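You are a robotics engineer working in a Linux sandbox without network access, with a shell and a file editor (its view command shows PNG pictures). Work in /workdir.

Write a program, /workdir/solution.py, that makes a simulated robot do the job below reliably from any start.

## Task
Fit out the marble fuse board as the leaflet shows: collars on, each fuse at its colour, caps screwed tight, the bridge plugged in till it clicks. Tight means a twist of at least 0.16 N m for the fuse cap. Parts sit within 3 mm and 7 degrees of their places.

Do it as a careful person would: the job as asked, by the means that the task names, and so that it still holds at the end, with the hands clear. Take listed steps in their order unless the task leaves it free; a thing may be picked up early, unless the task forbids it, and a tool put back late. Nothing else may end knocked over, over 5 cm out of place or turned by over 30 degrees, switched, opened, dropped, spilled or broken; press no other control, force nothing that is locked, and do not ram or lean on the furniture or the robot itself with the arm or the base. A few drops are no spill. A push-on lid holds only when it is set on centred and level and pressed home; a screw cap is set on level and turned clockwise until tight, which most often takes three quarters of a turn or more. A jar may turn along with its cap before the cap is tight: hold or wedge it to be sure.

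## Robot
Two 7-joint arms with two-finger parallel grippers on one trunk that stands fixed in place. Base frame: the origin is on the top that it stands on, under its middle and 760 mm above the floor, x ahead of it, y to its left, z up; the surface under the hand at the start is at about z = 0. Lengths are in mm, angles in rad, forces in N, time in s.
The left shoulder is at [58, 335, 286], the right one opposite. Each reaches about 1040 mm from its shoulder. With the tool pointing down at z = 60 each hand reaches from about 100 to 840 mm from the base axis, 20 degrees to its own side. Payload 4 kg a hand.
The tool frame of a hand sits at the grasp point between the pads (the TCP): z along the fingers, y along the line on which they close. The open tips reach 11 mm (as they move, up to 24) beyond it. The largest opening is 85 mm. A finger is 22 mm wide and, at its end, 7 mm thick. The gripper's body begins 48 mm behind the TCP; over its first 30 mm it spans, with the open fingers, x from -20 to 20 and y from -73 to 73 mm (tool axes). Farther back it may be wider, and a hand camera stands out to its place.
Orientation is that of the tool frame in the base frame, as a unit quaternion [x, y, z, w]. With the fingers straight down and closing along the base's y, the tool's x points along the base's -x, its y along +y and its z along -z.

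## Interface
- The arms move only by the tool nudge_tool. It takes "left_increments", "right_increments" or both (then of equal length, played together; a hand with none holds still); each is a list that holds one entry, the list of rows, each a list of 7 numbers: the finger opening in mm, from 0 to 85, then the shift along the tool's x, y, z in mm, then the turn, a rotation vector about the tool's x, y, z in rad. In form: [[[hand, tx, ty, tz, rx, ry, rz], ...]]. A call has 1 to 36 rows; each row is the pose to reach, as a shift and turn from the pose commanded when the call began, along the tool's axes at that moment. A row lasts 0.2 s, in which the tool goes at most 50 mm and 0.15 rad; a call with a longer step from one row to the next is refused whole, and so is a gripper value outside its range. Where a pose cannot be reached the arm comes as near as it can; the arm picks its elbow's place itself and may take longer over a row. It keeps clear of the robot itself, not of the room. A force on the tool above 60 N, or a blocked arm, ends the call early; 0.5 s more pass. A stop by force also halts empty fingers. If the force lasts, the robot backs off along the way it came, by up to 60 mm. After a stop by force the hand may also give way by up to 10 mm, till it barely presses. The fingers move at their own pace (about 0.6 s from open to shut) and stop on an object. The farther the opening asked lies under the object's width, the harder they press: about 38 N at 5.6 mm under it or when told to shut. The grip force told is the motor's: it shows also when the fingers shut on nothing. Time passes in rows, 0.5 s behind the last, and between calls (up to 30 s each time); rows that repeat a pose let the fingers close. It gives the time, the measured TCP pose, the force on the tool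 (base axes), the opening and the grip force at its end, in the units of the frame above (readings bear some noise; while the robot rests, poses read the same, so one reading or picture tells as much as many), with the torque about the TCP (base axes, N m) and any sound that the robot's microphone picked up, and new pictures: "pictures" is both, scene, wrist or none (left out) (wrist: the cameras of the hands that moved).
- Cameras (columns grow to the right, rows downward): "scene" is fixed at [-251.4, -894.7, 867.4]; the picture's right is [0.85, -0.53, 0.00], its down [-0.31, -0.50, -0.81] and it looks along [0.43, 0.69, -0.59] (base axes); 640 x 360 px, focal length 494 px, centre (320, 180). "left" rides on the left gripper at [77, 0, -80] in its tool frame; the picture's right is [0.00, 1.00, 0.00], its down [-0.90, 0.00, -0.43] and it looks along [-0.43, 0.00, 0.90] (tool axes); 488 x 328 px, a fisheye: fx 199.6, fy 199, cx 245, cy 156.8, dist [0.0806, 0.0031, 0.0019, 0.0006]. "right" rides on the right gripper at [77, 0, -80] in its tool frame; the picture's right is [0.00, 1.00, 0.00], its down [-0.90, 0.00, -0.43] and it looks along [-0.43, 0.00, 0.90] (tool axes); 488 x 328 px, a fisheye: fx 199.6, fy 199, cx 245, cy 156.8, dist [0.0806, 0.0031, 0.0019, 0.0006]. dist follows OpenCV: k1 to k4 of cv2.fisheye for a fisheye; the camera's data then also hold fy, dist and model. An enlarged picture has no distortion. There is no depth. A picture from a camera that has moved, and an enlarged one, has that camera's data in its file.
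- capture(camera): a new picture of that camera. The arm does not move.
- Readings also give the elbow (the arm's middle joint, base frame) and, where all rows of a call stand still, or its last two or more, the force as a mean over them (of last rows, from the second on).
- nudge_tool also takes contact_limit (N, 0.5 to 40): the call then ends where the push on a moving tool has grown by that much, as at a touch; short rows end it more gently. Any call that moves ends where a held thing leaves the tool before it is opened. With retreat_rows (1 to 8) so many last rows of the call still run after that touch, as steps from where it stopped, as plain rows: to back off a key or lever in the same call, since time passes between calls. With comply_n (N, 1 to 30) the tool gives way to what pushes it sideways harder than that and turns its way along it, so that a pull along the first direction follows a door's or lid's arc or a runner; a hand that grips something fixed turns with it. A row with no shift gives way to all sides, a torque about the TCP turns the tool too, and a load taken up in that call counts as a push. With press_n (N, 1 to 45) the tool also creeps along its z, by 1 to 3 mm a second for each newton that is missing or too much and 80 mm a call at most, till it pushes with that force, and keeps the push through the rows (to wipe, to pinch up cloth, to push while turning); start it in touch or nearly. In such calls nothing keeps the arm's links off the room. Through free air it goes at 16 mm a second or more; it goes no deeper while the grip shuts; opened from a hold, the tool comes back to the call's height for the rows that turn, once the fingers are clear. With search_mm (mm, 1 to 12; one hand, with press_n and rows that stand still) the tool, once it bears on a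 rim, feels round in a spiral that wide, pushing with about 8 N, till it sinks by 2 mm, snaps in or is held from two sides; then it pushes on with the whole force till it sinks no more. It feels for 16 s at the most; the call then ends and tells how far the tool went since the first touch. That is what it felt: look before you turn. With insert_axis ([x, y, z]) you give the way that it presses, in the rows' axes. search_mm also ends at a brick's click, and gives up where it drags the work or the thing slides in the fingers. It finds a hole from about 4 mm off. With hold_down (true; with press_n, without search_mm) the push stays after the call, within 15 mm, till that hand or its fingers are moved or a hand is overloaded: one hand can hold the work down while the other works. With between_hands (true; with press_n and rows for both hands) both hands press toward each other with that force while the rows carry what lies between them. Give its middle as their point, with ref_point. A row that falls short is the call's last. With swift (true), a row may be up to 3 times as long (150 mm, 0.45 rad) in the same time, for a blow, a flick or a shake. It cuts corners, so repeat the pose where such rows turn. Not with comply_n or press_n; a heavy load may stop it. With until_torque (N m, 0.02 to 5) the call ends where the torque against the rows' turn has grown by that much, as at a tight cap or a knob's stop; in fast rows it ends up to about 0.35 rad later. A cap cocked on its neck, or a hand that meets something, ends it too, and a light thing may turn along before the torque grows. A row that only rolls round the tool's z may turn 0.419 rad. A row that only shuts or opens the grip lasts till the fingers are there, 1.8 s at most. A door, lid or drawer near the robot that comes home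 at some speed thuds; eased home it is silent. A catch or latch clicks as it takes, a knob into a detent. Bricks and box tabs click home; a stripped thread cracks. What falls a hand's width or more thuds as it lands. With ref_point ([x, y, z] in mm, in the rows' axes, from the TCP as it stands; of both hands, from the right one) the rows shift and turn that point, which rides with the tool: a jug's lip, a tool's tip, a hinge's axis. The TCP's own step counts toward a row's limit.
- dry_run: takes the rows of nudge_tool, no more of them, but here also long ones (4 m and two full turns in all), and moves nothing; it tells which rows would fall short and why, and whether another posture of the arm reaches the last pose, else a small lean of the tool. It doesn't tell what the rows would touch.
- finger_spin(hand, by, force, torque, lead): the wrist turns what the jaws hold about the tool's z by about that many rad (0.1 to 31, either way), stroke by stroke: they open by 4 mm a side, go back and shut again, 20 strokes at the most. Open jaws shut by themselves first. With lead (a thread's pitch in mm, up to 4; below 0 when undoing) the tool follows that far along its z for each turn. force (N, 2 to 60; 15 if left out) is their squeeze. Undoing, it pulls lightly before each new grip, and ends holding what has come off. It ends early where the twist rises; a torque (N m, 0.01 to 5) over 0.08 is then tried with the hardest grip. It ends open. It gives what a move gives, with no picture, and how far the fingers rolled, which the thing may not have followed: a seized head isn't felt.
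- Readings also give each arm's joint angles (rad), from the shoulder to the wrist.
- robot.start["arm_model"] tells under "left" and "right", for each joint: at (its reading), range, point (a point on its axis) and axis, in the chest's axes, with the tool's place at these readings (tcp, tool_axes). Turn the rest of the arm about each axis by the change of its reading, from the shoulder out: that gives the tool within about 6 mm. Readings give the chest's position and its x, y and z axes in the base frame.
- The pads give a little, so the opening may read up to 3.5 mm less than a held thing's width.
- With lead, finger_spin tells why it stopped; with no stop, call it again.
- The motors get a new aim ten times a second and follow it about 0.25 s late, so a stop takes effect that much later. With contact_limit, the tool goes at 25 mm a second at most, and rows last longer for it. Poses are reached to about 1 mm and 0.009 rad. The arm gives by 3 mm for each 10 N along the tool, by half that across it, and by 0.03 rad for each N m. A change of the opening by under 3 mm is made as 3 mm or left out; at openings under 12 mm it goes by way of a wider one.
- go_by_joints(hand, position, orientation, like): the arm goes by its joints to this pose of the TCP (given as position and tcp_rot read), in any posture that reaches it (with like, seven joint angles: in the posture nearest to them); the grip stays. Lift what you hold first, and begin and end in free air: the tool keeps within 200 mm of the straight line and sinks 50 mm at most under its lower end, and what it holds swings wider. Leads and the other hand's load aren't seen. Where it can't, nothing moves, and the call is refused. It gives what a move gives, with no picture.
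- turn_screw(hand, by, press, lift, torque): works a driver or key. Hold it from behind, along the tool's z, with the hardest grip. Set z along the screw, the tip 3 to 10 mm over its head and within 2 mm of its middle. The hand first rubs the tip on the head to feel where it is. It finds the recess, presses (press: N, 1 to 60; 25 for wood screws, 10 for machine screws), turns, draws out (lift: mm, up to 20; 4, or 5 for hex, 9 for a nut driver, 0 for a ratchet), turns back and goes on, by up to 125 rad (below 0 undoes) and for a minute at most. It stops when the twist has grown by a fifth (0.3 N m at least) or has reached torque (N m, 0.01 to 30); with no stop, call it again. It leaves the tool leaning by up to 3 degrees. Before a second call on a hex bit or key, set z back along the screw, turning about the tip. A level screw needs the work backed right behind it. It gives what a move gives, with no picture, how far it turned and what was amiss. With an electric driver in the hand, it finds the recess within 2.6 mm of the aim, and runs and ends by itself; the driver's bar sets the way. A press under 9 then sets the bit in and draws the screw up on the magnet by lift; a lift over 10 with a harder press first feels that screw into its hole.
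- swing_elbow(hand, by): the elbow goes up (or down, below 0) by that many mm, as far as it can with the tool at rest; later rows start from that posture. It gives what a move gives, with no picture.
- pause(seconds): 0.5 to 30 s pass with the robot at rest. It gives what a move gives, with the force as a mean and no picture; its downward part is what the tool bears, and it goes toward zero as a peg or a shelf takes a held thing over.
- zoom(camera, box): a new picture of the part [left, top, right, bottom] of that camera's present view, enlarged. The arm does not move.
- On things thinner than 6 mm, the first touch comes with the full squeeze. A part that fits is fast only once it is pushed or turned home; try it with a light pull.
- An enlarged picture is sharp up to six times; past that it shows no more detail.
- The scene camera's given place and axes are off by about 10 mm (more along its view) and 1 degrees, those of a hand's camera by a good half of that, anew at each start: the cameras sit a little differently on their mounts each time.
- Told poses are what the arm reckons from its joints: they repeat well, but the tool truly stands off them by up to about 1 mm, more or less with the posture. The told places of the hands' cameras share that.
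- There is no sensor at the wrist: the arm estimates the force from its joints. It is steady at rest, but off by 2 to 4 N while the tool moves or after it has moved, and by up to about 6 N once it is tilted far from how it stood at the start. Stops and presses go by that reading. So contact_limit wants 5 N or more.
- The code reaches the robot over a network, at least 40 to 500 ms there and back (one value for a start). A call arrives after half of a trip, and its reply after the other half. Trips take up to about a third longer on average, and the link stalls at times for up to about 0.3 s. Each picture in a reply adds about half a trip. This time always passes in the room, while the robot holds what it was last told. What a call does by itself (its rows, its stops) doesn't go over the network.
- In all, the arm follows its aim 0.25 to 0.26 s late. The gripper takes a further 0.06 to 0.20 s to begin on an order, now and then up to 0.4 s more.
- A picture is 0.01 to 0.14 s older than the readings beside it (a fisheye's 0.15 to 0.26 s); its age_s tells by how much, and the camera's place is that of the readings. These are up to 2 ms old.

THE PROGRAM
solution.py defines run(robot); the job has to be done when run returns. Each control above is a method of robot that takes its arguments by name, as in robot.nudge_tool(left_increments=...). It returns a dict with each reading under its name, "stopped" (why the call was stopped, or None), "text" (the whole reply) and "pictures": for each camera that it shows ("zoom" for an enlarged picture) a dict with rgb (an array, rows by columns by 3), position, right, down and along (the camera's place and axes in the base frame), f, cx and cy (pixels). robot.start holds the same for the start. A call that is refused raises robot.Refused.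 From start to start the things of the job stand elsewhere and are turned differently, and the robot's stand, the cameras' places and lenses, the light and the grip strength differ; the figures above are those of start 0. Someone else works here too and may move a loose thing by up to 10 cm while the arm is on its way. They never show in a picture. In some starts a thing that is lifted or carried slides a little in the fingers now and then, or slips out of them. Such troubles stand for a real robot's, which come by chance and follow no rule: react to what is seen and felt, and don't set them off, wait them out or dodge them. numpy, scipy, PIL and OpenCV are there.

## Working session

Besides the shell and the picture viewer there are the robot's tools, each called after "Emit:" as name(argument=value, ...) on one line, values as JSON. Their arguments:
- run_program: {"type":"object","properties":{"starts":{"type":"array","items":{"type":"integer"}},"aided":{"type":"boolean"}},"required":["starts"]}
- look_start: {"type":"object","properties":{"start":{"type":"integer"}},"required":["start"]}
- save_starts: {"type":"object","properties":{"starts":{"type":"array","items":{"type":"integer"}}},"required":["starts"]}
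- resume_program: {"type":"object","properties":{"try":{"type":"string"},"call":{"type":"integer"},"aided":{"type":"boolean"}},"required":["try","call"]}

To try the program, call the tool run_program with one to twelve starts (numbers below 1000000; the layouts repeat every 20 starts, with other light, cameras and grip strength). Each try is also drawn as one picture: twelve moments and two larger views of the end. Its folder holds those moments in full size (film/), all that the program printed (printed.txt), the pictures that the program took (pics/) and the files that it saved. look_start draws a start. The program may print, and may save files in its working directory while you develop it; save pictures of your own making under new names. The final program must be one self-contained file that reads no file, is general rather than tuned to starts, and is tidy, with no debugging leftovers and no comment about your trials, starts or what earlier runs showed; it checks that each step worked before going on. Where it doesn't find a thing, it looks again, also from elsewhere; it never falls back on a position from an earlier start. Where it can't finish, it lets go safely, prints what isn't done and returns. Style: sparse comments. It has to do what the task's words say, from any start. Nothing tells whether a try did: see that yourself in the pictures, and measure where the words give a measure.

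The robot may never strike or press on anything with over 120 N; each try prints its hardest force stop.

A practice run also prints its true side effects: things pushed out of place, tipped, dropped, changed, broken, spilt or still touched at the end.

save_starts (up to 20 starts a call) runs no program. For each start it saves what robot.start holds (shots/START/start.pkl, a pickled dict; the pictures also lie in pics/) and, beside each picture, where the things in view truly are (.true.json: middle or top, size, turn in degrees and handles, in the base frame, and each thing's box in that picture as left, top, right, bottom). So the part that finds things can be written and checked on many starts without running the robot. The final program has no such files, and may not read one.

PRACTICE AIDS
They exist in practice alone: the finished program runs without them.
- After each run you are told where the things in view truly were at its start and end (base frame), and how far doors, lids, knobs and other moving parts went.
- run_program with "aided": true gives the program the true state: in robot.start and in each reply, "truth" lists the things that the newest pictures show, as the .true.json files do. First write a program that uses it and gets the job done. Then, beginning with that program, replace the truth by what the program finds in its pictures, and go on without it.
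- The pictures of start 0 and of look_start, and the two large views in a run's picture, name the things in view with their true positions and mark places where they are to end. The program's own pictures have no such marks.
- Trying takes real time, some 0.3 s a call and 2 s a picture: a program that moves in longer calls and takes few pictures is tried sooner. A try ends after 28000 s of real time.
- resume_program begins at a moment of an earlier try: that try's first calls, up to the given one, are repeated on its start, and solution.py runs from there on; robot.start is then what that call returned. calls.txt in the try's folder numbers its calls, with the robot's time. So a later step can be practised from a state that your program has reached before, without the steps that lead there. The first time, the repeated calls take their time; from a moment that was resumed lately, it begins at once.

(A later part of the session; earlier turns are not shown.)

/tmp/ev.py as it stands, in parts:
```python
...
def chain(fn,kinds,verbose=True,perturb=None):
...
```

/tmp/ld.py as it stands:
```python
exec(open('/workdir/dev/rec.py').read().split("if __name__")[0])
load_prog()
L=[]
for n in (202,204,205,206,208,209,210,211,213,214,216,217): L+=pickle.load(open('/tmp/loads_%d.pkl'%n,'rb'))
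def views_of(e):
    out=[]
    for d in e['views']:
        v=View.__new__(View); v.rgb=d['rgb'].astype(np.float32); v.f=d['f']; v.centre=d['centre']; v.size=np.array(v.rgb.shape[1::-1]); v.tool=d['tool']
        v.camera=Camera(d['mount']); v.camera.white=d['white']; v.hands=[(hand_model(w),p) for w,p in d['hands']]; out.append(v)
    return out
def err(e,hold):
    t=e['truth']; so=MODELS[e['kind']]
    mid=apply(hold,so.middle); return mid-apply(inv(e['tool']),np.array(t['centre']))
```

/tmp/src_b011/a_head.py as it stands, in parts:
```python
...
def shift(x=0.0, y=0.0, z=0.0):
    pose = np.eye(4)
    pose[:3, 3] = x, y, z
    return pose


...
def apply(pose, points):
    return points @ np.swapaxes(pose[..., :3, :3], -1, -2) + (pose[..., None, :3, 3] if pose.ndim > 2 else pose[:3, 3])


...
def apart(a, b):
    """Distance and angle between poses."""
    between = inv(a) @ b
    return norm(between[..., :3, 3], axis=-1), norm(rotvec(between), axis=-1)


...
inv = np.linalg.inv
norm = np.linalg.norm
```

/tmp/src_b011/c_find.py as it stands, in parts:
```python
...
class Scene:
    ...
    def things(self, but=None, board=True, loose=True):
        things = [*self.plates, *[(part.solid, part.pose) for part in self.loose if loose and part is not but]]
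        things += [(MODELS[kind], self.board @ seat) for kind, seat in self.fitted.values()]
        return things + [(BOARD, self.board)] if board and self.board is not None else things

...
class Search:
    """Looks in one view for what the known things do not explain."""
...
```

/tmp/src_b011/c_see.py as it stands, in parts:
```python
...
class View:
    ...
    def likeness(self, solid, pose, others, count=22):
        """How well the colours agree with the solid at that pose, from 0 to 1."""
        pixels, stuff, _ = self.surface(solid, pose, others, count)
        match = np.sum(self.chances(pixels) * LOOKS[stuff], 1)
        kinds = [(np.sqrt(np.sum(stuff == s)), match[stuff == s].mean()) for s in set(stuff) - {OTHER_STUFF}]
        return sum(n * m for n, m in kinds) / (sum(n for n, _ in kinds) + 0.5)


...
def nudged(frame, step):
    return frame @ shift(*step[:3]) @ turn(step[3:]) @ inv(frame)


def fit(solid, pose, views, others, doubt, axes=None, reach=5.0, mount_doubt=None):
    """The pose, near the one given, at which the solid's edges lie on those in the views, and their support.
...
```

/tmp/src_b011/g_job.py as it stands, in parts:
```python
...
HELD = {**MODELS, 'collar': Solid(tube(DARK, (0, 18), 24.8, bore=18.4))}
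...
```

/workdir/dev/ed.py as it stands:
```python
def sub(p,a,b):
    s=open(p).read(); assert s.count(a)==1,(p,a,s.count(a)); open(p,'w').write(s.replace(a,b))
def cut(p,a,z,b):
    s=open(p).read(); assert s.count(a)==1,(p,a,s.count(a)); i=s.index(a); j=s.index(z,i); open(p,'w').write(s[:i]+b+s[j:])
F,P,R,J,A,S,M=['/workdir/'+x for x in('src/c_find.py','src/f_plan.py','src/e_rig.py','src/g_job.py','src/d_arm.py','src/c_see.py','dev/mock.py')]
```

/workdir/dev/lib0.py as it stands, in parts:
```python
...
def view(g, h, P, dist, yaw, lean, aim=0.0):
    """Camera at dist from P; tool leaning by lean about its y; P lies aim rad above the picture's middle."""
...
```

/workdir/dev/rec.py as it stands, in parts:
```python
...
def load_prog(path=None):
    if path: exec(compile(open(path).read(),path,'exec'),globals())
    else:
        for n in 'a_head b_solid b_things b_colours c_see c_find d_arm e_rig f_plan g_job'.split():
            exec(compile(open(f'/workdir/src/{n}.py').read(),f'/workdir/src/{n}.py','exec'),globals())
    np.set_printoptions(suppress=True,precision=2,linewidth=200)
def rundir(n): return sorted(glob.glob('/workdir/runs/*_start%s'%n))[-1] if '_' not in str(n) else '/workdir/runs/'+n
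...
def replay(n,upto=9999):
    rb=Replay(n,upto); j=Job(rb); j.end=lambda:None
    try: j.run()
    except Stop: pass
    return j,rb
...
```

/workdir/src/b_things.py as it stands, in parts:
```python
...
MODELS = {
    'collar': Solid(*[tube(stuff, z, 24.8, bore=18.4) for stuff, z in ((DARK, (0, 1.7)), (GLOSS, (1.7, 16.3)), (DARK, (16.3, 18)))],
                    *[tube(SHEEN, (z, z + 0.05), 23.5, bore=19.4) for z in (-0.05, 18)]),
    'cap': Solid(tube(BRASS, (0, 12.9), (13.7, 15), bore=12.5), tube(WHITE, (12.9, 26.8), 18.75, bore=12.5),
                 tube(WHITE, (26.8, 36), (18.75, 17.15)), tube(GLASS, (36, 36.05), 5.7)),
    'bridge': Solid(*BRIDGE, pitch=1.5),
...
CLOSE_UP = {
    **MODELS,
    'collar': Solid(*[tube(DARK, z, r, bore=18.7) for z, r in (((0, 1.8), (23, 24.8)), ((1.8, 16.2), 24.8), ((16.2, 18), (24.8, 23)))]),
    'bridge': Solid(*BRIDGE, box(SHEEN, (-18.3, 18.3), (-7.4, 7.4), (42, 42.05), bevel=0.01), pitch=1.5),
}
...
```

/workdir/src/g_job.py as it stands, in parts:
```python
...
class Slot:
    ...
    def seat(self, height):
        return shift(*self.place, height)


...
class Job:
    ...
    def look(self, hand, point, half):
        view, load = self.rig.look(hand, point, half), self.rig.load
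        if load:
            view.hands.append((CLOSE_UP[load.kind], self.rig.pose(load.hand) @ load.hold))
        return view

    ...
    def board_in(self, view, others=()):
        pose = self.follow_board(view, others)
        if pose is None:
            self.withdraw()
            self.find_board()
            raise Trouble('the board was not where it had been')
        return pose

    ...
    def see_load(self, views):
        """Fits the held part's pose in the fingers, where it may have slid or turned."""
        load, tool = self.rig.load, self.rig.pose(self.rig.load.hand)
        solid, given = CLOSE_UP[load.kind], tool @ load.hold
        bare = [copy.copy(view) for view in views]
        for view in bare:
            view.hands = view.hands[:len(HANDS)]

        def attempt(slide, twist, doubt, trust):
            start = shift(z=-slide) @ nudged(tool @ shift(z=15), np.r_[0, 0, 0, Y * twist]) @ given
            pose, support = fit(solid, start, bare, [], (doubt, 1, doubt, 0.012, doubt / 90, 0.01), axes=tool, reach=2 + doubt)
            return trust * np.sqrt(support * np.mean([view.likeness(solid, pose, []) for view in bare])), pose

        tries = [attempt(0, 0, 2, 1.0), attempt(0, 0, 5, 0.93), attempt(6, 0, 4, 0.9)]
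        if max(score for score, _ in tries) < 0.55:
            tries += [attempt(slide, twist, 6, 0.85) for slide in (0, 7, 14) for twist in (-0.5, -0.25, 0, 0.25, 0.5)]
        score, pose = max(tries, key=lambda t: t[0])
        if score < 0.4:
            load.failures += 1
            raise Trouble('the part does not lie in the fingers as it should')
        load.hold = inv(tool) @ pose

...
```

```bash
cd /workdir; cat > /tmp/a.py <<'E'
exec(open('/tmp/ev.py').read())
def fn(kind,tool,hold,views):
    solid,given=CLOSE_UP[kind],tool@hold
    def attempt(slide,twist,doubt):
        start=shift(z=-slide)@nudged(tool@shift(z=15),np.r_[0,0,0,Y*twist])@given
        pose,support=fit(solid,start,views,[],(doubt,1,doubt,.012,doubt/50,.01),axes=tool,reach=3+doubt)
        moved=apply(pose,solid.middle)-apply(given,solid.middle)
        doubt=.02*norm(moved[:2])+.004*abs(moved[2])+.25*apart(given,pose)[1]
        return np.sqrt(support*np.mean([v.likeness(solid,pose,[]) for v in views]))*np.exp(-doubt),pose
    tries=[attempt(s,0,1.2) for s in(0,-5,3.5,7,10.5,14)]+[attempt(s,t,d) for s,t,d in((0,0,4),(7,0,4),(0,.15,2),(0,-.15,2),(0,.35,2.5),(0,-.35,2.5))]
    s,p=max(tries,key=lambda t:t[0]); return s,inv(tool)@p
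for p in eval(sys.argv[1]):
    print(p and p.__name__)
    for k in('collar','bridge','cap','fuse'): chain(fn,[k],perturb=p)
E
python3 /tmp/a.py '[None,slid]' > /tmp/o1 & python3 /tmp/a.py '[twisted]' > /tmp/o2; wait; cat /tmp/o1 /tmp/o2
```

```text
None
   216 111 collar 1 [ 1.1 -0.1  1.5] -> [1.6 0.8 0.3] tilt 12 true 18 score 0.58
['collar'] 87 mean [0.41 0.14 0.1  0.9  0.51 1.36 0.78 0.19] max [2.  2.1 6.2] minscore 0.58
['bridge'] 46 mean [-0.29  0.11  0.88  0.9   0.93  1.23  0.8   0.24] max [2.2 2.2 3.6] minscore 0.62
   202 214 cap 1 [-3.7  0.1 -0.1] -> [-5.1 -0.6 -0.7] tilt 8 true 10 score 0.65
   202 217 cap 1 [-6.1 -0.9 -0.8] -> [-6.5 -0.7  0.7] tilt 9 true 7 score 0.71
   202 219 cap 1 [-6.4 -1.   1.1] -> [-7.1 -0.9  2.8] tilt 11 true 4 score 0.72
   216 186 cap 1 [ 2.   0.4 -1.5] -> [ 2.9  0.5 -2.9] tilt 4 true 1 score 0.76
['cap'] 77 mean [-0.18  0.19  0.39  0.88  0.7   0.99  0.7   0.18] max [5.8 5.  6.9] minscore 0.57
['fuse'] 72 mean [0.44 0.09 0.51 0.82 0.67 0.49 0.72 0.32] max [1.9 2.3 1.2] minscore 0.59
slid
   216 111 collar 1 [-3.1  0.2 -8. ] -> [1.6 0.8 0.4] tilt 12 true 18 score 0.55
['collar'] 87 mean [ 0.51  0.14 -0.1   0.97  0.53  1.22  0.76  0.2 ] max [2.1 2.1 6.3] minscore 0.55
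   206 310 bridge 1 [-4.4  0.5 -4.7] -> [-1.6  0.4  1.9] tilt 1 true 4 score 0.80
   217 314 bridge 1 [-0.3 -0.1 -9.3] -> [ 3.6 -1.1 -5.9] tilt 1 true 3 score 0.67
['bridge'] 46 mean [-0.13  0.09  0.66  0.91  0.95  1.27  0.77  0.2 ] max [3.6 6.  3.7] minscore 0.60
   202 214 cap 1 [-1.5  0.1 -4.6] -> [-4.6 -0.6 -1.1] tilt 7 true 10 score 0.64
   202 217 cap 1 [ -2.1  -0.7 -10.7] -> [-6.4 -0.7  0.7] tilt 9 true 7 score 0.68
   202 219 cap 1 [-4.4 -0.9 -4.8] -> [-6.4 -0.9  2.1] tilt 11 true 4 score 0.70
   216 183 cap 1 [ 3.3  1.3 -4.4] -> [ 2.7  1.  -3.9] tilt 1 true 1 score 0.76
   216 186 cap 1 [ 5.1  0.4 -6.1] -> [ 3.1  0.5 -3. ] tilt 4 true 1 score 0.76
['cap'] 77 mean [-0.12  0.19  0.29  0.88  0.69  0.94  0.68  0.13] max [5.7 4.7 6.6] minscore 0.55
   204 152 blue fuse 1 [ 4.2  0.2 -7.4] -> [ 2.7  0.1 -3.3] tilt 1 true 1 score 0.63
['fuse'] 72 mean [0.59 0.09 0.27 0.88 0.61 0.46 0.69 0.17] max [1.9 4.1 1. ] minscore 0.57
twisted
   202 80 collar 1 [0.4 0.  0.8] -> [ 0.5  0.1 -0.3] tilt 7 true 2 score 0.80
   202 96 collar 1 [ 1.2 -0.1 -0.1] -> [ 0.9 -0.1 -1. ] tilt 8 true 2 score 0.79
   204 63 collar 1 [-2.  -0.4 -0.1] -> [-0.9  0.2  0.2] tilt 15 true 0 score 0.79
   204 84 collar 1 [ 2.6 -0.5 -0.8] -> [ 1.5  0.2 -1.9] tilt 12 true 0 score 0.78
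   204 100 collar 1 [-1.  -0.3 -0.7] -> [-1.  -0.2  0.1] tilt 8 true 0 score 0.85
   204 103 collar 1 [-3.   0.   0.6] -> [-2.1  0.1  0.9] tilt 17 true 1 score 0.77
   205 62 collar 1 [ 0.2 -1.1 -0.1] -> [-3.2 -1.8  8. ] tilt 6 true 3 score 0.55
   206 57 collar 1 [-1.2 -0.3  7.8] -> [-4.3 -0.1  6.2] tilt 7 true 0 score 0.55
   209 90 collar 1 [1.5 0.4 0.1] -> [-0.2  0.4  3.1] tilt 5 true 3 score 0.63
   214 79 collar 1 [-1.1 -0.4  0.2] -> [-4.8  0.1  9.2] tilt 8 true 0 score 0.56
   214 82 collar 1 [ 0.3  0.7 -0.8] -> [0.4 1.  0. ] tilt 9 true 3 score 0.62
   214 84 collar 1 [1.9 0.2 0.6] -> [ 1.8  0.5 -0.6] tilt 19 true 11 score 0.57
   216 111 collar 1 [ 2.3 -0.1  1.9] -> [0.8 0.3 1.4] tilt 12 true 18 score 0.55
   216 116 collar 1 [-1.3  0.4  1.7] -> [-0.7  0.4  1.9] tilt 21 true 10 score 0.60
   216 118 collar 1 [-2.7  1.2 -0.2] -> [-1.3  1.1  9.4] tilt 33 true 7 score 0.58
['collar'] 87 mean [0.17 0.12 0.67 1.1  1.01 2.86 0.72 0.18] max [ 6.5  8.9 26.2] minscore 0.55
   202 451 bridge 1 [-3.7  0.5  0.3] -> [-1.9  0.6  1.8] tilt 11 true 1 score 0.83
   205 412 bridge 1 [-1.4 -0.3  0.2] -> [-0.6 -0.5  2.2] tilt 9 true 1 score 0.81
   206 307 bridge 1 [-5.3 -0.6 -1.7] -> [-1.7  0.6  0.8] tilt 11 true 5 score 0.75
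   206 310 bridge 1 [-7.5  0.5  1.5] -> [-4.7  0.1  6.5] tilt 34 true 4 score 0.79
   208 340 bridge 1 [-5.6 -0.7  0.7] -> [-9.2 -0.7 -0.9] tilt 10 true 33 score 0.77
   208 384 bridge 1 [-3.9  0.3  0.6] -> [-1.2  0.4  2.2] tilt 11 true 1 score 0.81
   209 337 bridge 1 [-2.  -0.4 -0. ] -> [ 0.   0.4 -0.8] tilt 6 true 0 score 0.76
   209 340 bridge 1 [-2.4  1.  -0.9] -> [ 1.5  1.4 -3.5] tilt 8 true 2 score 0.73
   210 364 bridge 1 [-3.7  0.2 -1.3] -> [-3.7 -0.1 -2.6] tilt 18 true 2 score 0.87
   210 367 bridge 1 [-2.3 -0.5  0.7] -> [-4.5 -0.6 -1.4] tilt 18 true 2 score 0.83
   211 301 bridge 1 [3.2 0.4 0.2] -> [ 0.6  0.4 -0.1] tilt 8 true 0 score 0.71
   213 353 bridge 1 [-0.7 -0.2 -0.8] -> [ 3.4  1.7 -3.7] tilt 11 true 0 score 0.71
   214 319 bridge 1 [-4.3  0.4  0.9] -> [-8.3  0.4 -1.2] tilt 39 true 2 score 0.76
   216 301 bridge 2 [ 3.2 -0.9 -0.7] -> [-3.1 -0.2  2.8] tilt 47 true 48 score 0.62
   217 309 bridge 1 [-3.6 -0.  -0.3] -> [-1.9  0.2  0.5] tilt 39 true 1 score 0.72
   217 312 bridge 1 [-0.1  0.8  0.8] -> [1.7 0.7 3.9] tilt 28 true 2 score 0.75
   217 314 bridge 1 [-11.   -0.4   7.5] -> [-12.3  -0.4   6.4] tilt 60 true 3 score 0.79
   217 316 bridge 1 [-11.3  -0.6   7.4] -> [-6.9  0.6  5.8] tilt 42 true 3 score 0.74
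['bridge'] 46 mean [-1.16  0.16  0.84  2.1   1.45  8.42  0.74  0.22] max [12.1  6.8 57.4] minscore 0.59
   204 206 cap 1 [-3.7  0.3 -2.3] -> [-3.6  0.3 -3.7] tilt 11 true 4 score 0.66
   216 183 cap 1 [-2.   1.3  0.3] -> [-1.7  0.6 -0.9] tilt 6 true 1 score 0.73
   216 186 cap 1 [-3.9  0.1 -1.7] -> [-1.2  0.5 -3.9] tilt 9 true 1 score 0.68
   216 217 cap 1 [2.1 0.4 0.2] -> [0.4 0.3 5.8] tilt 8 true 1 score 0.63
   217 251 cap 1 [-2.1 -0.4 -0.5] -> [-3.9 -0.4  0.1] tilt 9 true 1 score 0.69
['cap'] 77 mean [-0.12  0.2   0.34  0.86  0.63  1.33  0.65  0.18] max [5.  5.4 8.3] minscore 0.53
   202 126 green fuse 1 [-6.5  0.3 -1.8] -> [-6.  -0.2 -2.2] tilt 18 true 1 score 0.59
   204 116 green fuse 1 [-5.6 -1.5 -2.5] -> [-3.8 -0.6 -2.6] tilt 13 true 1 score 0.57
   204 119 green fuse 1 [-5.   0.2 -2.1] -> [-4.3  0.2 -0.3] tilt 9 true 0 score 0.60
   204 152 blue fuse 1 [-5.   0.1 -3.6] -> [-5.8  0.3 -1.7] tilt 15 true 1 score 0.59
['fuse'] 72 mean [0.2  0.09 0.27 1.2  0.71 1.27 0.62 0.32] max [ 6.3  2.2 17.1] minscore 0.50
```

```bash
cd /workdir; sed -i 's/doubt=.02\*norm(moved\[:2\])+.004\*abs(moved\[2\])+.25\*/doubt=.013*norm(moved[:2])+.005*abs(moved[2])+.2*/; s/reach=3+doubt/reach=2+doubt/; s/for s in(0,-5,3.5,7,10.5,14)/for s in(0,-5,3,6,9,12.5)/; s/attempt(s,0,1.2)/attempt(s,0,1.4)/' /tmp/a.py; python3 /tmp/a.py '[None,slid]' > /tmp/o1 & python3 /tmp/a.py '[twisted]' > /tmp/o2; wait; cat /tmp/o1; grep mean /tmp/o2; grep -c score /tmp/o2
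```

```text
None
   204 100 collar 1 [-0.1 -0.3 -0.8] -> [-1.  -0.2  0.1] tilt 8 true 0 score 0.83
['collar'] 87 mean [0.36 0.13 0.16 0.93 0.57 1.34 0.78 0.12] max [2.  2.7 7.6] minscore 0.59
['bridge'] 46 mean [-0.28  0.1   0.87  0.89  0.92  1.24  0.8   0.15] max [2.2 2.  3.6] minscore 0.65
   204 203 cap 1 [ 3.   0.4 -1.2] -> [-2.   0.1 -0.3] tilt 0 true 6 score 0.67
   216 186 cap 1 [ 2.1  0.4 -1.5] -> [ 2.7  0.5 -2.7] tilt 3 true 1 score 0.76
['cap'] 77 mean [0.03 0.19 0.36 0.71 0.62 0.88 0.71 0.12] max [2.2 3.8 5.8] minscore 0.58
   216 150 red fuse 1 [ 1.7  1.4 -0.7] -> [ 1.8  1.5 -0.7] tilt 0 true 0 score 0.62
['fuse'] 72 mean [0.44 0.09 0.49 0.84 0.65 0.51 0.72 0.16] max [2.4 1.9 2.1] minscore 0.60
slid
   216 111 collar 1 [-2.9  0.2 -8.2] -> [ 3.   1.1 -0.7] tilt 6 true 18 score 0.56
['collar'] 87 mean [ 0.53  0.14 -0.09  0.96  0.52  1.33  0.75  0.12] max [ 3.3  1.6 11.8] minscore 0.56
   202 439 bridge 2 [ -5.8  -4.4 -11.9] -> [-0.7 -0.8 -5.8] tilt 59 true 65 score 0.42
   217 314 bridge 1 [  0.3   0.  -10.2] -> [ 3.1  1.  -5.2] tilt 1 true 3 score 0.70
   217 316 bridge 1 [ 0.1  0.8 -7.4] -> [ 2.7  1.8 -4.5] tilt 1 true 3 score 0.71
['bridge'] 46 mean [-0.08  0.14  0.43  1.06  1.09  1.42  0.77  0.15] max [4.5 5.3 6.3] minscore 0.42
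   216 183 cap 1 [ 3.3  1.3 -4.4] -> [ 2.4  0.9 -3.6] tilt 1 true 1 score 0.76
   216 186 cap 1 [ 5.1  0.4 -6.1] -> [ 2.8  0.5 -2.8] tilt 4 true 1 score 0.75
['cap'] 77 mean [0.18 0.19 0.19 0.69 0.67 0.84 0.68 0.12] max [2.1 4.3 4.4] minscore 0.55
   204 152 blue fuse 1 [ 5.3  0.2 -8.8] -> [ 2.8  0.1 -3.4] tilt 1 true 1 score 0.63
   216 150 red fuse 1 [ 0.1  1.4 -9.7] -> [ 1.8  1.5 -0.7] tilt 0 true 0 score 0.60
['fuse'] 72 mean [0.61 0.09 0.23 0.88 0.71 0.46 0.69 0.16] max [2.4 4.3 1. ] minscore 0.57
['collar'] 87 mean [0.22 0.13 0.55 1.11 0.93 2.55 0.73 0.12] max [ 7.3  8.8 25.1] minscore 0.57
['bridge'] 46 mean [-0.67  0.14  0.36  1.63  1.32  6.66  0.76  0.15] max [ 8.6  4.9 39.6] minscore 0.55
['cap'] 77 mean [-0.04  0.2   0.32  0.79  0.53  0.91  0.66  0.12] max [3.5 1.7 7.6] minscore 0.55
['fuse'] 72 mean [0.42 0.09 0.36 0.91 0.66 0.68 0.65 0.16] max [ 4.   2.7 10.8] minscore 0.54
36
```

```bash
cd /workdir; cat > /tmp/e1.py <<'E'
exec(open('/workdir/dev/ed.py').read())
cut(J,"        def attempt(slide, twist, doubt, trust):","        if score < 0.4:","""        def attempt(slide, twist, doubt):
            start = shift(z=-slide) @ nudged(tool @ shift(z=15), np.r_[0, 0, 0, Y * twist]) @ given
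            pose, support = fit(solid, start, bare, [], (doubt, 1, doubt, 0.012, doubt / 50, 0.01), axes=tool, reach=2 + doubt)
            moved = apply(pose, solid.middle) - apply(given, solid.middle)
            trust = np.exp(-0.013 * norm(moved[:2]) - 0.005 * abs(moved[2]) - 0.2 * apart(given, pose)[1])
            return trust * np.sqrt(support * np.mean([view.likeness(solid, pose, []) for view in bare])), pose

        tries = [attempt(slide, 0, 1.4) for slide in (0, -5, 3, 6, 9, 12.5)] + [attempt(slide, 0, 4) for slide in (0, 7)]
        tries += [attempt(0, twist, 2.2) for twist in (-0.35, -0.15, 0.15, 0.35)]
        if max(score for score, _ in tries) < 0.52:
            tries += [attempt(slide, twist, 5) for slide in (0, 7, 14) for twist in (-0.5, -0.25, 0, 0.25, 0.5)]
        score, pose = max(tries, key=lambda t: t[0])
""")
E
python3 /tmp/e1.py; cat /tmp/conf.py; cat dev/t_parts.py
```

```text
exec(open('/workdir/dev/rec.py').read().split("if __name__")[0])
n=sys.argv[1]
src=open(rundir(n)+'/program.py').read()
load_prog(rundir(n)+'/program.py')
fi=Job.fit_in
def fit_in(s,hand,slot,heights):
    r=fi(s,hand,slot,heights); k=len(heights)-2; sc,p=max(r[:k],key=lambda f:f[0])
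    print(n,slot.name[:14].ljust(14),'score %.2f other %.2f'%(sc,max(x for x,_ in r[k:])),'off',(p[:2,3]-slot.place).round(1),'z %.1f'%(p[2,3]-slot.rest),'tilt %.2f'%np.arccos(min(1,p[2,2]))); return r
Job.fit_in=fit_in
j,rb=replay(n)
exec(open('/workdir/dev/load.py').read())
ims=[]
def add(s,kind,P):
    v=s['view']; parts=[(k,p) for k,p,t in true_parts(s) if p is not None]
    cand=[(k,p) for k,p in parts if k.endswith(kind)]
    if not cand: return
    k,p=min(cand,key=lambda a:norm(a[1][:3,3]-P))
    if norm(p[:3,3]-P)>60: return
    O=[(MODELS[a],b) for a,b in parts if b is not p]+true_plates([s])+[(BOARD,s['board'])]
    q,sup=fit(MODELS[k],p,[v],O,[2,2,.3,.003,.003,.02],reach=3)
    ims.append(draw(v,[(MODELS[k],q)],O,crop=380))
for run in (RUNS[0],RUNS[4],RUNS2[1]):
    S,cams=views_of(run)
    for kind,tag in (('collar','near'),('fuse','near'),('cap','near'),('bridge','near'),('collar','over'),('fuse','over'),('cap','over'),('bridge','over'),('cap','placed')):
        for s in [s for s in S if s['tag'].startswith(tag) and s['tag'].endswith(kind)][:1]: add(s,kind,np.array(s['aim']))
mont(ims,5)
```

```bash
cd /workdir; cat > /tmp/conf2.py <<'E'
exec(open('/workdir/dev/rec.py').read().split("if __name__")[0])
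n=sys.argv[1]
load_prog(); NEW=dict(CLOSE_UP); NEWCAP=MODELS['cap']
load_prog(rundir(n)+'/program.py')
def fit_in(s,hand,slot,heights):
    scene=s.scene; solid=HELD[slot.kind]
    scene.fitted.pop(slot,None)
    view=s.look(hand,apply(scene.board,np.r_[slot.place,slot.rest+10]),80)
    board=s.board_in(view,[(solid,scene.board@slot.seat(heights[0]))]); others=scene.things(); out=[]
    for solid in(NEW[slot.kind],solid):
        r=[]
        for h in heights:
            pose,sup=fit(solid,board@slot.seat(h),[view],others,(1.5,1.5,3,.03,.03,.02),reach=3.5); r.append((np.sqrt(sup*view.likeness(solid,pose,others)),inv(board)@pose))
        k=len(heights)-2; sc,p=max(r[:k],key=lambda f:f[0])
        out.append('%.2f other %.2f off %.1f z %.1f tilt %.2f'%(sc,max(x for x,_ in r[k:]),norm(p[:2,3]-slot.place),p[2,3]-slot.rest,np.arccos(min(1,p[2,2]))))
    if 'fuse' not in slot.kind: print(n,slot.kind.ljust(7),'NEW',out[0],'  OLD',out[1])
    return r
Job.fit_in=fit_in
pa=Search.parts
def parts(s,kinds,near=None,within=None):
    r=pa(s,kinds,near,within)
    if 'cap' in kinds:
        old=MODELS['cap']; MODELS['cap']=NEWCAP; r2=pa(s,kinds,near,within); MODELS['cap']=old
        f=lambda r:[(round(p.score,2),round(p.pose[2,2],1)) for p in r if p.kind=='cap']
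        print(n,'search NEW',f(r2),'OLD',f(r))
    return r
Search.parts=parts
j,rb=replay(n)
E
(for n in 202 205 210; do python3 /tmp/conf2.py $n; done > /tmp/o1 2>&1) & (for n in 209 214 216; do python3 /tmp/conf2.py $n; done > /tmp/o2 2>&1); wait; cat /tmp/o1 /tmp/o2 | grep -v '^2.. cap ' | cut -c1-170; cat /tmp/o1 /tmp/o2 | grep '^2.. cap ' | head -24
```

```text
202 search NEW [] OLD []
202 search NEW [(0.8, np.float64(1.0)), (0.74, np.float64(1.0)), (0.62, np.float64(-1.0)), (0.33, np.float64(1.0))] OLD [(0.8, np.float64(1.0)), (0.69, np.float64(1.0)), 
202 search NEW [(0.79, np.float64(1.0))] OLD [(0.79, np.float64(1.0))]
202 search NEW [(0.75, np.float64(1.0))] OLD [(0.67, np.float64(1.0))]
202 search NEW [(0.66, np.float64(-1.0))] OLD [(0.61, np.float64(-1.0))]
202 search NEW [] OLD []
collar on the green socket: the part slipped out of the fingers
collar on the green socket: the arm was stopped: stopped in row 3 (left hand): the held thing left the tool; the commanded pose is now the measured one
202 search NEW [] OLD []
202 collar  NEW 0.84 other 0.84 off 0.4 z -0.2 tilt 0.01   OLD 0.88 other 0.87 off 0.4 z -2.0 tilt 0.01
202 collar  NEW 0.85 other 0.84 off 0.6 z -0.0 tilt 0.00   OLD 0.86 other 0.86 off 0.6 z -1.8 tilt 0.01
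202 collar  NEW 0.84 other 0.84 off 0.9 z -0.1 tilt 0.03   OLD 0.84 other 0.82 off 0.9 z -1.9 tilt 0.02
202 search NEW [(0.8, np.float64(1.0))] OLD [(0.74, np.float64(1.0))]
cap on the green socket: the cap is not down and tight yet
202 search NEW [(0.79, np.float64(1.0))] OLD [(0.74, np.float64(1.0))]
202 search NEW [(0.82, np.float64(1.0))] OLD [(0.83, np.float64(1.0))]
cap on the red socket: the cap is not down and tight yet
202 search NEW [(0.64, np.float64(-1.0))] OLD [(0.57, np.float64(-1.0))]
cap on the blue socket: the cap is not down and tight yet
MEASURE air [(0.0, -0.12), (0.016, -0.16), (0.024, -0.21), (0.04, -0.08)]
MEASURE cap [(-0.0, -0.14), (-0.0, 0.07), (0.013, 0.18), (0.013, 0.39), (0.032, 0.44), (0.037, 0.33), (0.056, 0.54)]
bridge: go_by_joints was refused: it found no way there; nothing moved
bridge: go_by_joints was refused: it found no way there; nothing moved
202 bridge  NEW 0.10 other 0.10 off 2.2 z 4.8 tilt 0.01   OLD 0.10 other 0.10 off 2.3 z 4.7 tilt 0.01
bridge: the part does not show in its place
202 bridge  NEW 0.16 other 0.36 off 0.3 z -0.7 tilt 0.00   OLD 0.10 other 0.22 off 0.3 z -0.6 tilt 0.00
202 bridge  NEW 0.34 other 0.36 off 3.7 z 12.3 tilt 0.02   OLD 0.22 other 0.22 off 3.7 z 12.2 tilt 0.02
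bridge: the part does not lie in the fingers as it should
bridge: the part does not lie in the fingers as it should
bridge: the arm fell short
202 bridge  NEW 0.69 other 0.71 off 2.0 z -2.0 tilt 0.07   OLD 0.67 other 0.68 off 2.0 z -1.9 tilt 0.07
205 search NEW [] OLD []
205 search NEW [(0.83, np.float64(1.0)), (0.81, np.float64(1.0)), (0.76, np.float64(1.0)), (0.31, np.float64(-0.0)), (0.3, np.float64(-0.0))] OLD [(0.82, np.float64(1.0))
205 search NEW [(0.82, np.float64(1.0))] OLD [(0.82, np.float64(1.0))]
205 search NEW [(0.78, np.float64(1.0))] OLD [(0.78, np.float64(1.0))]
205 search NEW [(0.76, np.float64(1.0))] OLD [(0.72, np.float64(1.0))]
205 search NEW [] OLD []
205 collar  NEW 0.79 other 0.39 off 2.0 z 0.7 tilt 0.04   OLD 0.80 other 0.44 off 0.1 z -1.6 tilt 0.04
205 collar  NEW 0.77 other 0.47 off 1.4 z 0.7 tilt 0.03   OLD 0.82 other 0.52 off 0.4 z -1.4 tilt 0.04
205 collar  NEW 0.48 other 0.73 off 4.5 z 4.9 tilt 0.11   OLD 0.51 other 0.79 off 3.0 z 5.6 tilt 0.05
collar on the blue socket: the part does not show in its place
205 collar  NEW 0.68 other 0.83 off 5.3 z -2.3 tilt 0.05   OLD 0.68 other 0.81 off 7.1 z -4.1 tilt 0.05
205 collar  NEW 0.84 other 0.84 off 1.2 z 14.2 tilt 0.02   OLD 0.81 other 0.82 off 1.8 z 10.3 tilt 0.05
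205 search NEW [] OLD []
205 search NEW [(0.87, np.float64(1.0)), (0.81, np.float64(1.0)), (0.74, np.float64(1.0))] OLD [(0.85, np.float64(1.0)), (0.81, np.float64(1.0)), (0.69, np.float64(1.0))]
205 search NEW [(0.86, np.float64(1.0))] OLD [(0.85, np.float64(1.0))]
205 search NEW [(0.79, np.float64(1.0))] OLD [(0.79, np.float64(1.0))]
205 search NEW [(0.73, np.float64(1.0))] OLD [(0.71, np.float64(1.0))]
205 search NEW [(0.7, np.float64(1.0)), (0.66, np.float64(1.0)), (0.4, np.float64(0.0))] OLD [(0.69, np.float64(1.0)), (0.63, np.float64(1.0)), (0.39, np.float64(-0.0))]
205 search NEW [(0.75, np.float64(1.0))] OLD [(0.71, np.float64(1.0))]
205 search NEW [(0.71, np.float64(1.0))] OLD [(0.67, np.float64(1.0))]
205 search NEW [] OLD []
205 search NEW [] OLD []
205 search NEW [(0.86, np.float64(1.0)), (0.82, np.float64(1.0)), (0.74, np.float64(1.0)), (0.3, np.float64(-0.0))] OLD [(0.84, np.float64(1.0)), (0.82, np.float64(1.0)),
205 search NEW [(0.86, np.float64(1.0))] OLD [(0.87, np.float64(1.0))]
205 search NEW [(0.79, np.float64(1.0))] OLD [(0.79, np.float64(1.0))]
205 search NEW [(0.74, np.float64(1.0))] OLD [(0.71, np.float64(1.0))]
205 search NEW [] OLD []
205 search NEW [(0.72, np.float64(1.0)), (0.71, np.float64(1.0)), (0.39, np.float64(0.0))] OLD [(0.7, np.float64(1.0)), (0.69, np.float64(1.0)), (0.39, np.float64(-0.0))]
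205 search NEW [(0.77, np.float64(1.0))] OLD [(0.72, np.float64(1.0))]
205 search NEW [(0.75, np.float64(1.0))] OLD [(0.72, np.float64(1.0))]
205 search NEW [] OLD []
205 search NEW [] OLD []
205 collar  NEW 0.82 other 0.58 off 0.9 z 0.2 tilt 0.03   OLD 0.81 other 0.49 off 0.5 z -2.6 tilt 0.05
205 search NEW [(0.76, np.float64(1.0))] OLD [(0.71, np.float64(1.0))]
cap on the green socket: the cap is not down and tight yet
205 search NEW [(0.85, np.float64(1.0))] OLD [(0.86, np.float64(1.0))]
cap on the red socket: the fingers did not close on the part
205 search NEW [(0.86, np.float64(1.0)), (0.35, np.float64(-0.1)), (0.33, np.float64(0.0)), (0.31, np.float64(0.0))] OLD [(0.86, np.float64(1.0)), (0.35, np.float64(-0.0)
205 search NEW [(0.84, np.float64(1.0))] OLD [(0.85, np.float64(1.0))]
205 search NEW [(0.69, np.float64(1.0))] OLD [(0.69, np.float64(1.0))]
205 search NEW [] OLD []
205 search NEW [] OLD []
205 search NEW [] OLD []
205 search NEW [(0.84, np.float64(1.0))] OLD [(0.84, np.float64(1.0))]
cap on the red socket: the cap is not down and tight yet
205 search NEW [(0.86, np.float64(1.0))] OLD [(0.84, np.float64(1.0))]
cap on the blue socket: the cap is not down and tight yet
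MEASURE air [(-0.0, 0.07), (0.008, 0.16), (0.024, 0.2), (0.032, 0.19)]
MEASURE cap [(-0.0, 0.28), (0.002, 0.51), (0.01, 0.54), (0.028, 0.54), (0.036, 0.55), (0.036, 0.79), (0.046, 1.09)]
bridge: the arm fell short
205 bridge  NEW 0.84 other 0.72 off 1.1 z -2.4 tilt 0.02   OLD 0.82 other 0.70 off 1.1 z -2.4 tilt 0.02
210 search NEW [] OLD []
210 search NEW [(0.84, np.float64(1.0)), (0.78, np.float64(1.0)), (0.72, np.float64(1.0))] OLD [(0.86, np.float64(1.0)), (0.79, np.float64(1.0)), (0.73, np.float64(1.0)),
210 search NEW [(0.84, np.float64(1.0))] OLD [(0.85, np.float64(1.0))]
210 search NEW [(0.74, np.float64(1.0))] OLD [(0.74, np.float64(1.0))]
210 search NEW [(0.76, np.float64(1.0))] OLD [(0.76, np.float64(1.0))]
210 search NEW [] OLD []
210 collar  NEW 0.61 other 0.70 off 0.5 z -1.2 tilt 0.02   OLD 0.58 other 0.69 off 0.9 z -0.8 tilt 0.07
collar on the green socket: the part does not show in its place
210 collar  NEW 0.61 other 0.82 off 2.1 z 7.0 tilt 0.06   OLD 0.59 other 0.73 off 0.9 z 3.8 tilt 0.07
210 collar  NEW 0.80 other 0.82 off 0.1 z 13.3 tilt 0.13   OLD 0.72 other 0.73 off 1.9 z 8.2 tilt 0.01
210 search NEW [] OLD []
210 search NEW [(0.83, np.float64(1.0)), (0.82, np.float64(1.0)), (0.71, np.float64(1.0))] OLD [(0.83, np.float64(1.0)), (0.82, np.float64(1.0)), (0.72, np.float64(1.0)),
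210 search NEW [(0.84, np.float64(1.0))] OLD [(0.84, np.float64(1.0))]
210 search NEW [(0.78, np.float64(1.0))] OLD [(0.74, np.float64(1.0))]
210 search NEW [(0.75, np.float64(1.0))] OLD [(0.75, np.float64(1.0))]
210 search NEW [] OLD []
210 search NEW [(0.87, np.float64(1.0))] OLD [(0.82, np.float64(1.0)), (0.3, np.float64(1.0))]
210 search NEW [(0.85, np.float64(1.0))] OLD [(0.8, np.float64(1.0))]
210 search NEW [] OLD []
210 collar  NEW 0.83 other 0.69 off 1.0 z 0.5 tilt 0.03   OLD 0.83 other 0.52 off 1.0 z -1.2 tilt 0.09
210 collar  NEW 0.73 other 0.45 off 2.6 z 1.1 tilt 0.04   OLD 0.76 other 0.45 off 0.0 z -0.9 tilt 0.03
210 collar  NEW 0.66 other 0.66 off 1.5 z 5.0 tilt 0.01   OLD 0.63 other 0.62 off 1.4 z 3.4 tilt 0.00
210 search NEW [(0.49, np.float64(1.0))] OLD [(0.43, np.float64(1.0))]
cap on the green socket: the cap is not down and tight yet
210 search NEW [(0.81, np.float64(1.0))] OLD [(0.76, np.float64(1.0))]
cap on the red socket: the cap is not down and tight yet
210 search NEW [(0.81, np.float64(1.0))] OLD [(0.77, np.float64(1.0))]
210 search NEW [(0.87, np.float64(1.0))] OLD [(0.86, np.float64(1.0))]
cap on the blue socket: the cap is not down and tight yet
MEASURE air [(0.0, -0.1), (0.015, -0.1), (0.026, -0.1), (0.041, -0.08)]
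MEASURE cap [(0.0, 0.11), (0.002, 0.35), (0.015, 0.38), (0.02, 0.49), (0.022, 0.89), (0.03, 0.92), (0.044, 0.96)]
bridge: the arm fell short
210 bridge  NEW 0.81 other 0.81 off 0.1 z -1.5 tilt 0.02   OLD 0.81 other 0.81 off 0.1 z -1.5 tilt 0.02
209 search NEW [] OLD []
209 search NEW [(0.74, np.float64(1.0)), (0.67, np.float64(1.0)), (0.62, np.float64(1.0)), (0.33, np.float64(-0.0))] OLD [(0.73, np.float64(1.0)), (0.63, np.float64(1.0))
209 search NEW [(0.71, np.float64(1.0))] OLD [(0.76, np.float64(1.0))]
209 search NEW [(0.72, np.float64(1.0))] OLD [(0.66, np.float64(1.0))]
209 search NEW [(0.64, np.float64(-1.0))] OLD [(0.6, np.float64(-1.0))]
209 search NEW [] OLD []
collar on the green socket: the part does not go into its place
209 collar  NEW 0.78 other 0.51 off 1.7 z 0.6 tilt 0.04   OLD 0.76 other 0.55 off 0.1 z -1.3 tilt 0.03
209 collar  NEW 0.82 other 0.51 off 1.9 z 0.7 tilt 0.05   OLD 0.80 other 0.55 off 0.1 z -1.6 tilt 0.04
209 collar  NEW 0.89 other 0.89 off 0.3 z 0.4 tilt 0.00   OLD 0.89 other 0.89 off 0.3 z -1.3 tilt 0.00
209 search NEW [(0.54, np.float64(1.0))] OLD [(0.44, np.float64(1.0))]
cap on the green socket: the cap is not down and tight yet
209 search NEW [(0.77, np.float64(1.0))] OLD [(0.77, np.float64(1.0))]
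209 search NEW [(0.87, np.float64(1.0))] OLD [(0.87, np.float64(1.0))]
cap on the red socket: the cap is not down and tight yet
209 search NEW [(0.66, np.float64(-1.0))] OLD [(0.57, np.float64(-1.0))]
cap on the blue socket: the cap is not down and tight yet
MEASURE air [(0.0, -0.19), (0.016, -0.19), (0.023, -0.18), (0.037, -0.18)]
MEASURE cap [(0.0, 0.19), (0.003, 0.42), (0.011, 0.44), (0.028, 0.4), (0.037, 0.46), (0.047, 0.67), (0.055, 0.66)]
bridge: the arm fell short
209 bridge  NEW 0.79 other 0.79 off 0.4 z -2.3 tilt 0.02   OLD 0.78 other 0.78 off 0.4 z -2.3 tilt 0.02
214 search NEW [] OLD []
214 search NEW [(0.78, np.float64(1.0)), (0.76, np.float64(1.0)), (0.71, np.float64(1.0)), (0.33, np.float64(1.0))] OLD [(0.78, np.float64(1.0)), (0.74, np.float64(1.0)),
214 search NEW [(0.77, np.float64(1.0))] OLD [(0.76, np.float64(1.0))]
214 search NEW [(0.82, np.float64(1.0))] OLD [(0.79, np.float64(1.0))]
214 search NEW [(0.7, np.float64(1.0))] OLD [(0.67, np.float64(1.0))]
214 collar  NEW 0.76 other 0.42 off 1.4 z -0.1 tilt 0.01   OLD 0.79 other 0.47 off 0.6 z -1.3 tilt 0.05
214 collar  NEW 0.58 other 0.69 off 2.6 z 3.7 tilt 0.05   OLD 0.58 other 0.65 off 1.9 z 3.1 tilt 0.06
214 collar  NEW 0.88 other 0.88 off 0.5 z 0.1 tilt 0.00   OLD 0.88 other 0.88 off 0.5 z -1.7 tilt 0.00
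214 search NEW [(0.61, np.float64(1.0))] OLD [(0.57, np.float64(1.0))]
cap on the green socket: the cap is not down and tight yet
214 search NEW [(0.75, np.float64(1.0)), (0.31, np.float64(0.0))] OLD [(0.72, np.float64(1.0))]
cap on the red socket: the cap is not down and tight yet
214 search NEW [(0.81, np.float64(1.0))] OLD [(0.72, np.float64(1.0))]
cap on the blue socket: the cap is not down and tight yet
MEASURE air [(0.002, -0.1), (0.01, -0.14), (0.026, -0.16), (0.032, -0.11)]
MEASURE cap [(0.0, 0.15), (0.002, 0.38), (0.018, 0.42), (0.026, 0.42), (0.04, 0.42), (0.048, 0.52), (0.068, 0.5)]
216 search NEW [] OLD []
216 search NEW [(0.81, np.float64(1.0)), (0.74, np.float64(1.0)), (0.72, np.float64(1.0)), (0.36, np.float64(1.0))] OLD [(0.76, np.float64(1.0)), (0.72, np.float64(1.0)),
216 search NEW [(0.82, np.float64(1.0))] OLD [(0.77, np.float64(1.0))]
216 search NEW [(0.74, np.float64(1.0))] OLD [(0.7, np.float64(1.0))]
216 search NEW [(0.71, np.float64(1.0))] OLD [(0.69, np.float64(1.0))]
216 search NEW [] OLD []
216 collar  NEW 0.76 other 0.37 off 1.7 z 0.4 tilt 0.02   OLD 0.82 other 0.41 off 0.1 z -1.4 tilt 0.04
216 collar  NEW 0.78 other 0.43 off 2.0 z -0.4 tilt 0.04   OLD 0.83 other 0.48 off 0.5 z -1.5 tilt 0.05
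collar on the blue socket: the part does not go into its place
216 collar  NEW 0.76 other 0.43 off 1.1 z 0.8 tilt 0.03   OLD 0.77 other 0.49 off 0.4 z -1.1 tilt 0.05
216 search NEW [(0.9, np.float64(1.0))] OLD [(0.85, np.float64(1.0))]
cap on the green socket: the cap is not down and tight yet
216 search NEW [(0.8, np.float64(1.0))] OLD [(0.74, np.float64(1.0))]
216 search NEW [(0.82, np.float64(1.0))] OLD [(0.82, np.float64(1.0))]
cap on the red socket: the cap is not down and tight yet
216 search NEW [(0.78, np.float64(1.0))] OLD [(0.72, np.float64(1.0))]
cap on the blue socket: the cap is not down and tight yet
MEASURE air [(-0.0, -0.1), (0.014, -0.01), (0.022, -0.01), (0.039, -0.09)]
MEASURE cap [(0.0, 0.01), (0.002, 0.21), (0.008, 0.3), (0.018, 0.52), (0.031, 0.59), (0.041, 0.68), (0.051, 0.68)]
bridge: the arm fell short
216 bridge  NEW 0.77 other 0.77 off 0.0 z -2.0 tilt 0.02   OLD 0.76 other 0.76 off 0.0 z -2.0 tilt 0.02
202 cap     NEW 0.70 other 0.39 off 0.3 z -0.6 tilt 0.01   OLD 0.67 other 0.38 off 0.6 z -0.9 tilt 0.01
202 cap     NEW 0.80 other 0.80 off 0.3 z 0.4 tilt 0.01   OLD 0.79 other 0.80 off 0.1 z -0.4 tilt 0.01
202 cap     NEW 0.80 other 0.27 off 0.2 z -9.4 tilt 0.01   OLD 0.80 other 0.25 off 0.1 z -10.0 tilt 0.00
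202 cap     NEW 0.83 other 0.33 off 0.1 z -9.2 tilt 0.02   OLD 0.82 other 0.32 off 0.1 z -10.0 tilt 0.01
202 cap     NEW 0.80 other 0.42 off 0.1 z -11.2 tilt 0.01   OLD 0.81 other 0.43 off 0.2 z -11.7 tilt 0.00
202 cap     NEW 0.80 other 0.79 off 1.0 z 1.4 tilt 0.01   OLD 0.79 other 0.79 off 1.3 z 0.9 tilt 0.03
202 cap     NEW 0.78 other 0.78 off 0.1 z -0.6 tilt 0.00   OLD 0.76 other 0.76 off 0.4 z -1.3 tilt 0.00
202 cap     NEW 0.73 other 0.50 off 0.2 z -10.8 tilt 0.01   OLD 0.73 other 0.47 off 0.1 z -11.3 tilt 0.00
202 cap     NEW 0.81 other 0.38 off 0.4 z -9.1 tilt 0.02   OLD 0.80 other 0.40 off 0.3 z -9.8 tilt 0.01
202 cap     NEW 0.78 other 0.49 off 0.1 z -10.8 tilt 0.01   OLD 0.78 other 0.47 off 0.2 z -11.4 tilt 0.00
202 cap     NEW 0.71 other 0.71 off 0.3 z 0.1 tilt 0.01   OLD 0.71 other 0.71 off 0.3 z -0.7 tilt 0.01
202 cap     NEW 0.78 other 0.78 off 0.5 z 0.8 tilt 0.00   OLD 0.77 other 0.77 off 0.2 z -0.3 tilt 0.00
202 cap     NEW 0.82 other 0.40 off 0.6 z -7.6 tilt 0.00   OLD 0.82 other 0.38 off 0.6 z -8.0 tilt 0.01
202 cap     NEW 0.80 other 0.58 off 0.8 z -6.4 tilt 0.01   OLD 0.80 other 0.60 off 0.6 z -7.5 tilt 0.00
202 cap     NEW 0.77 other 0.36 off 0.2 z -10.4 tilt 0.00   OLD 0.77 other 0.35 off 0.0 z -11.2 tilt 0.01
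205 cap     NEW 0.66 other 0.66 off 0.1 z -0.0 tilt 0.01   OLD 0.64 other 0.47 off 0.4 z -0.3 tilt 0.01
205 cap     NEW 0.75 other 0.75 off 0.3 z -0.0 tilt 0.01   OLD 0.71 other 0.71 off 0.2 z -0.9 tilt 0.00
205 cap     NEW 0.77 other 0.46 off 0.1 z -9.3 tilt 0.01   OLD 0.77 other 0.46 off 0.2 z -9.5 tilt 0.01
205 cap     NEW 0.76 other 0.34 off 0.1 z -8.9 tilt 0.01   OLD 0.76 other 0.31 off 0.1 z -9.3 tilt 0.00
205 cap     NEW 0.75 other 0.33 off 0.1 z -10.9 tilt 0.01   OLD 0.74 other 0.31 off 0.1 z -11.3 tilt 0.00
205 cap     NEW 0.74 other 0.74 off 0.3 z 0.2 tilt 0.01   OLD 0.75 other 0.74 off 0.2 z -0.5 tilt 0.01
205 cap     NEW 0.75 other 0.75 off 0.2 z -0.2 tilt 0.01   OLD 0.74 other 0.73 off 0.3 z -0.5 tilt 0.01
205 cap     NEW 0.78 other 0.42 off 0.2 z -10.1 tilt 0.01   OLD 0.78 other 0.42 off 0.2 z -10.5 tilt 0.00
205 cap     NEW 0.77 other 0.38 off 0.1 z -10.0 tilt 0.01   OLD 0.78 other 0.39 off 0.1 z -10.4 tilt 0.01
```

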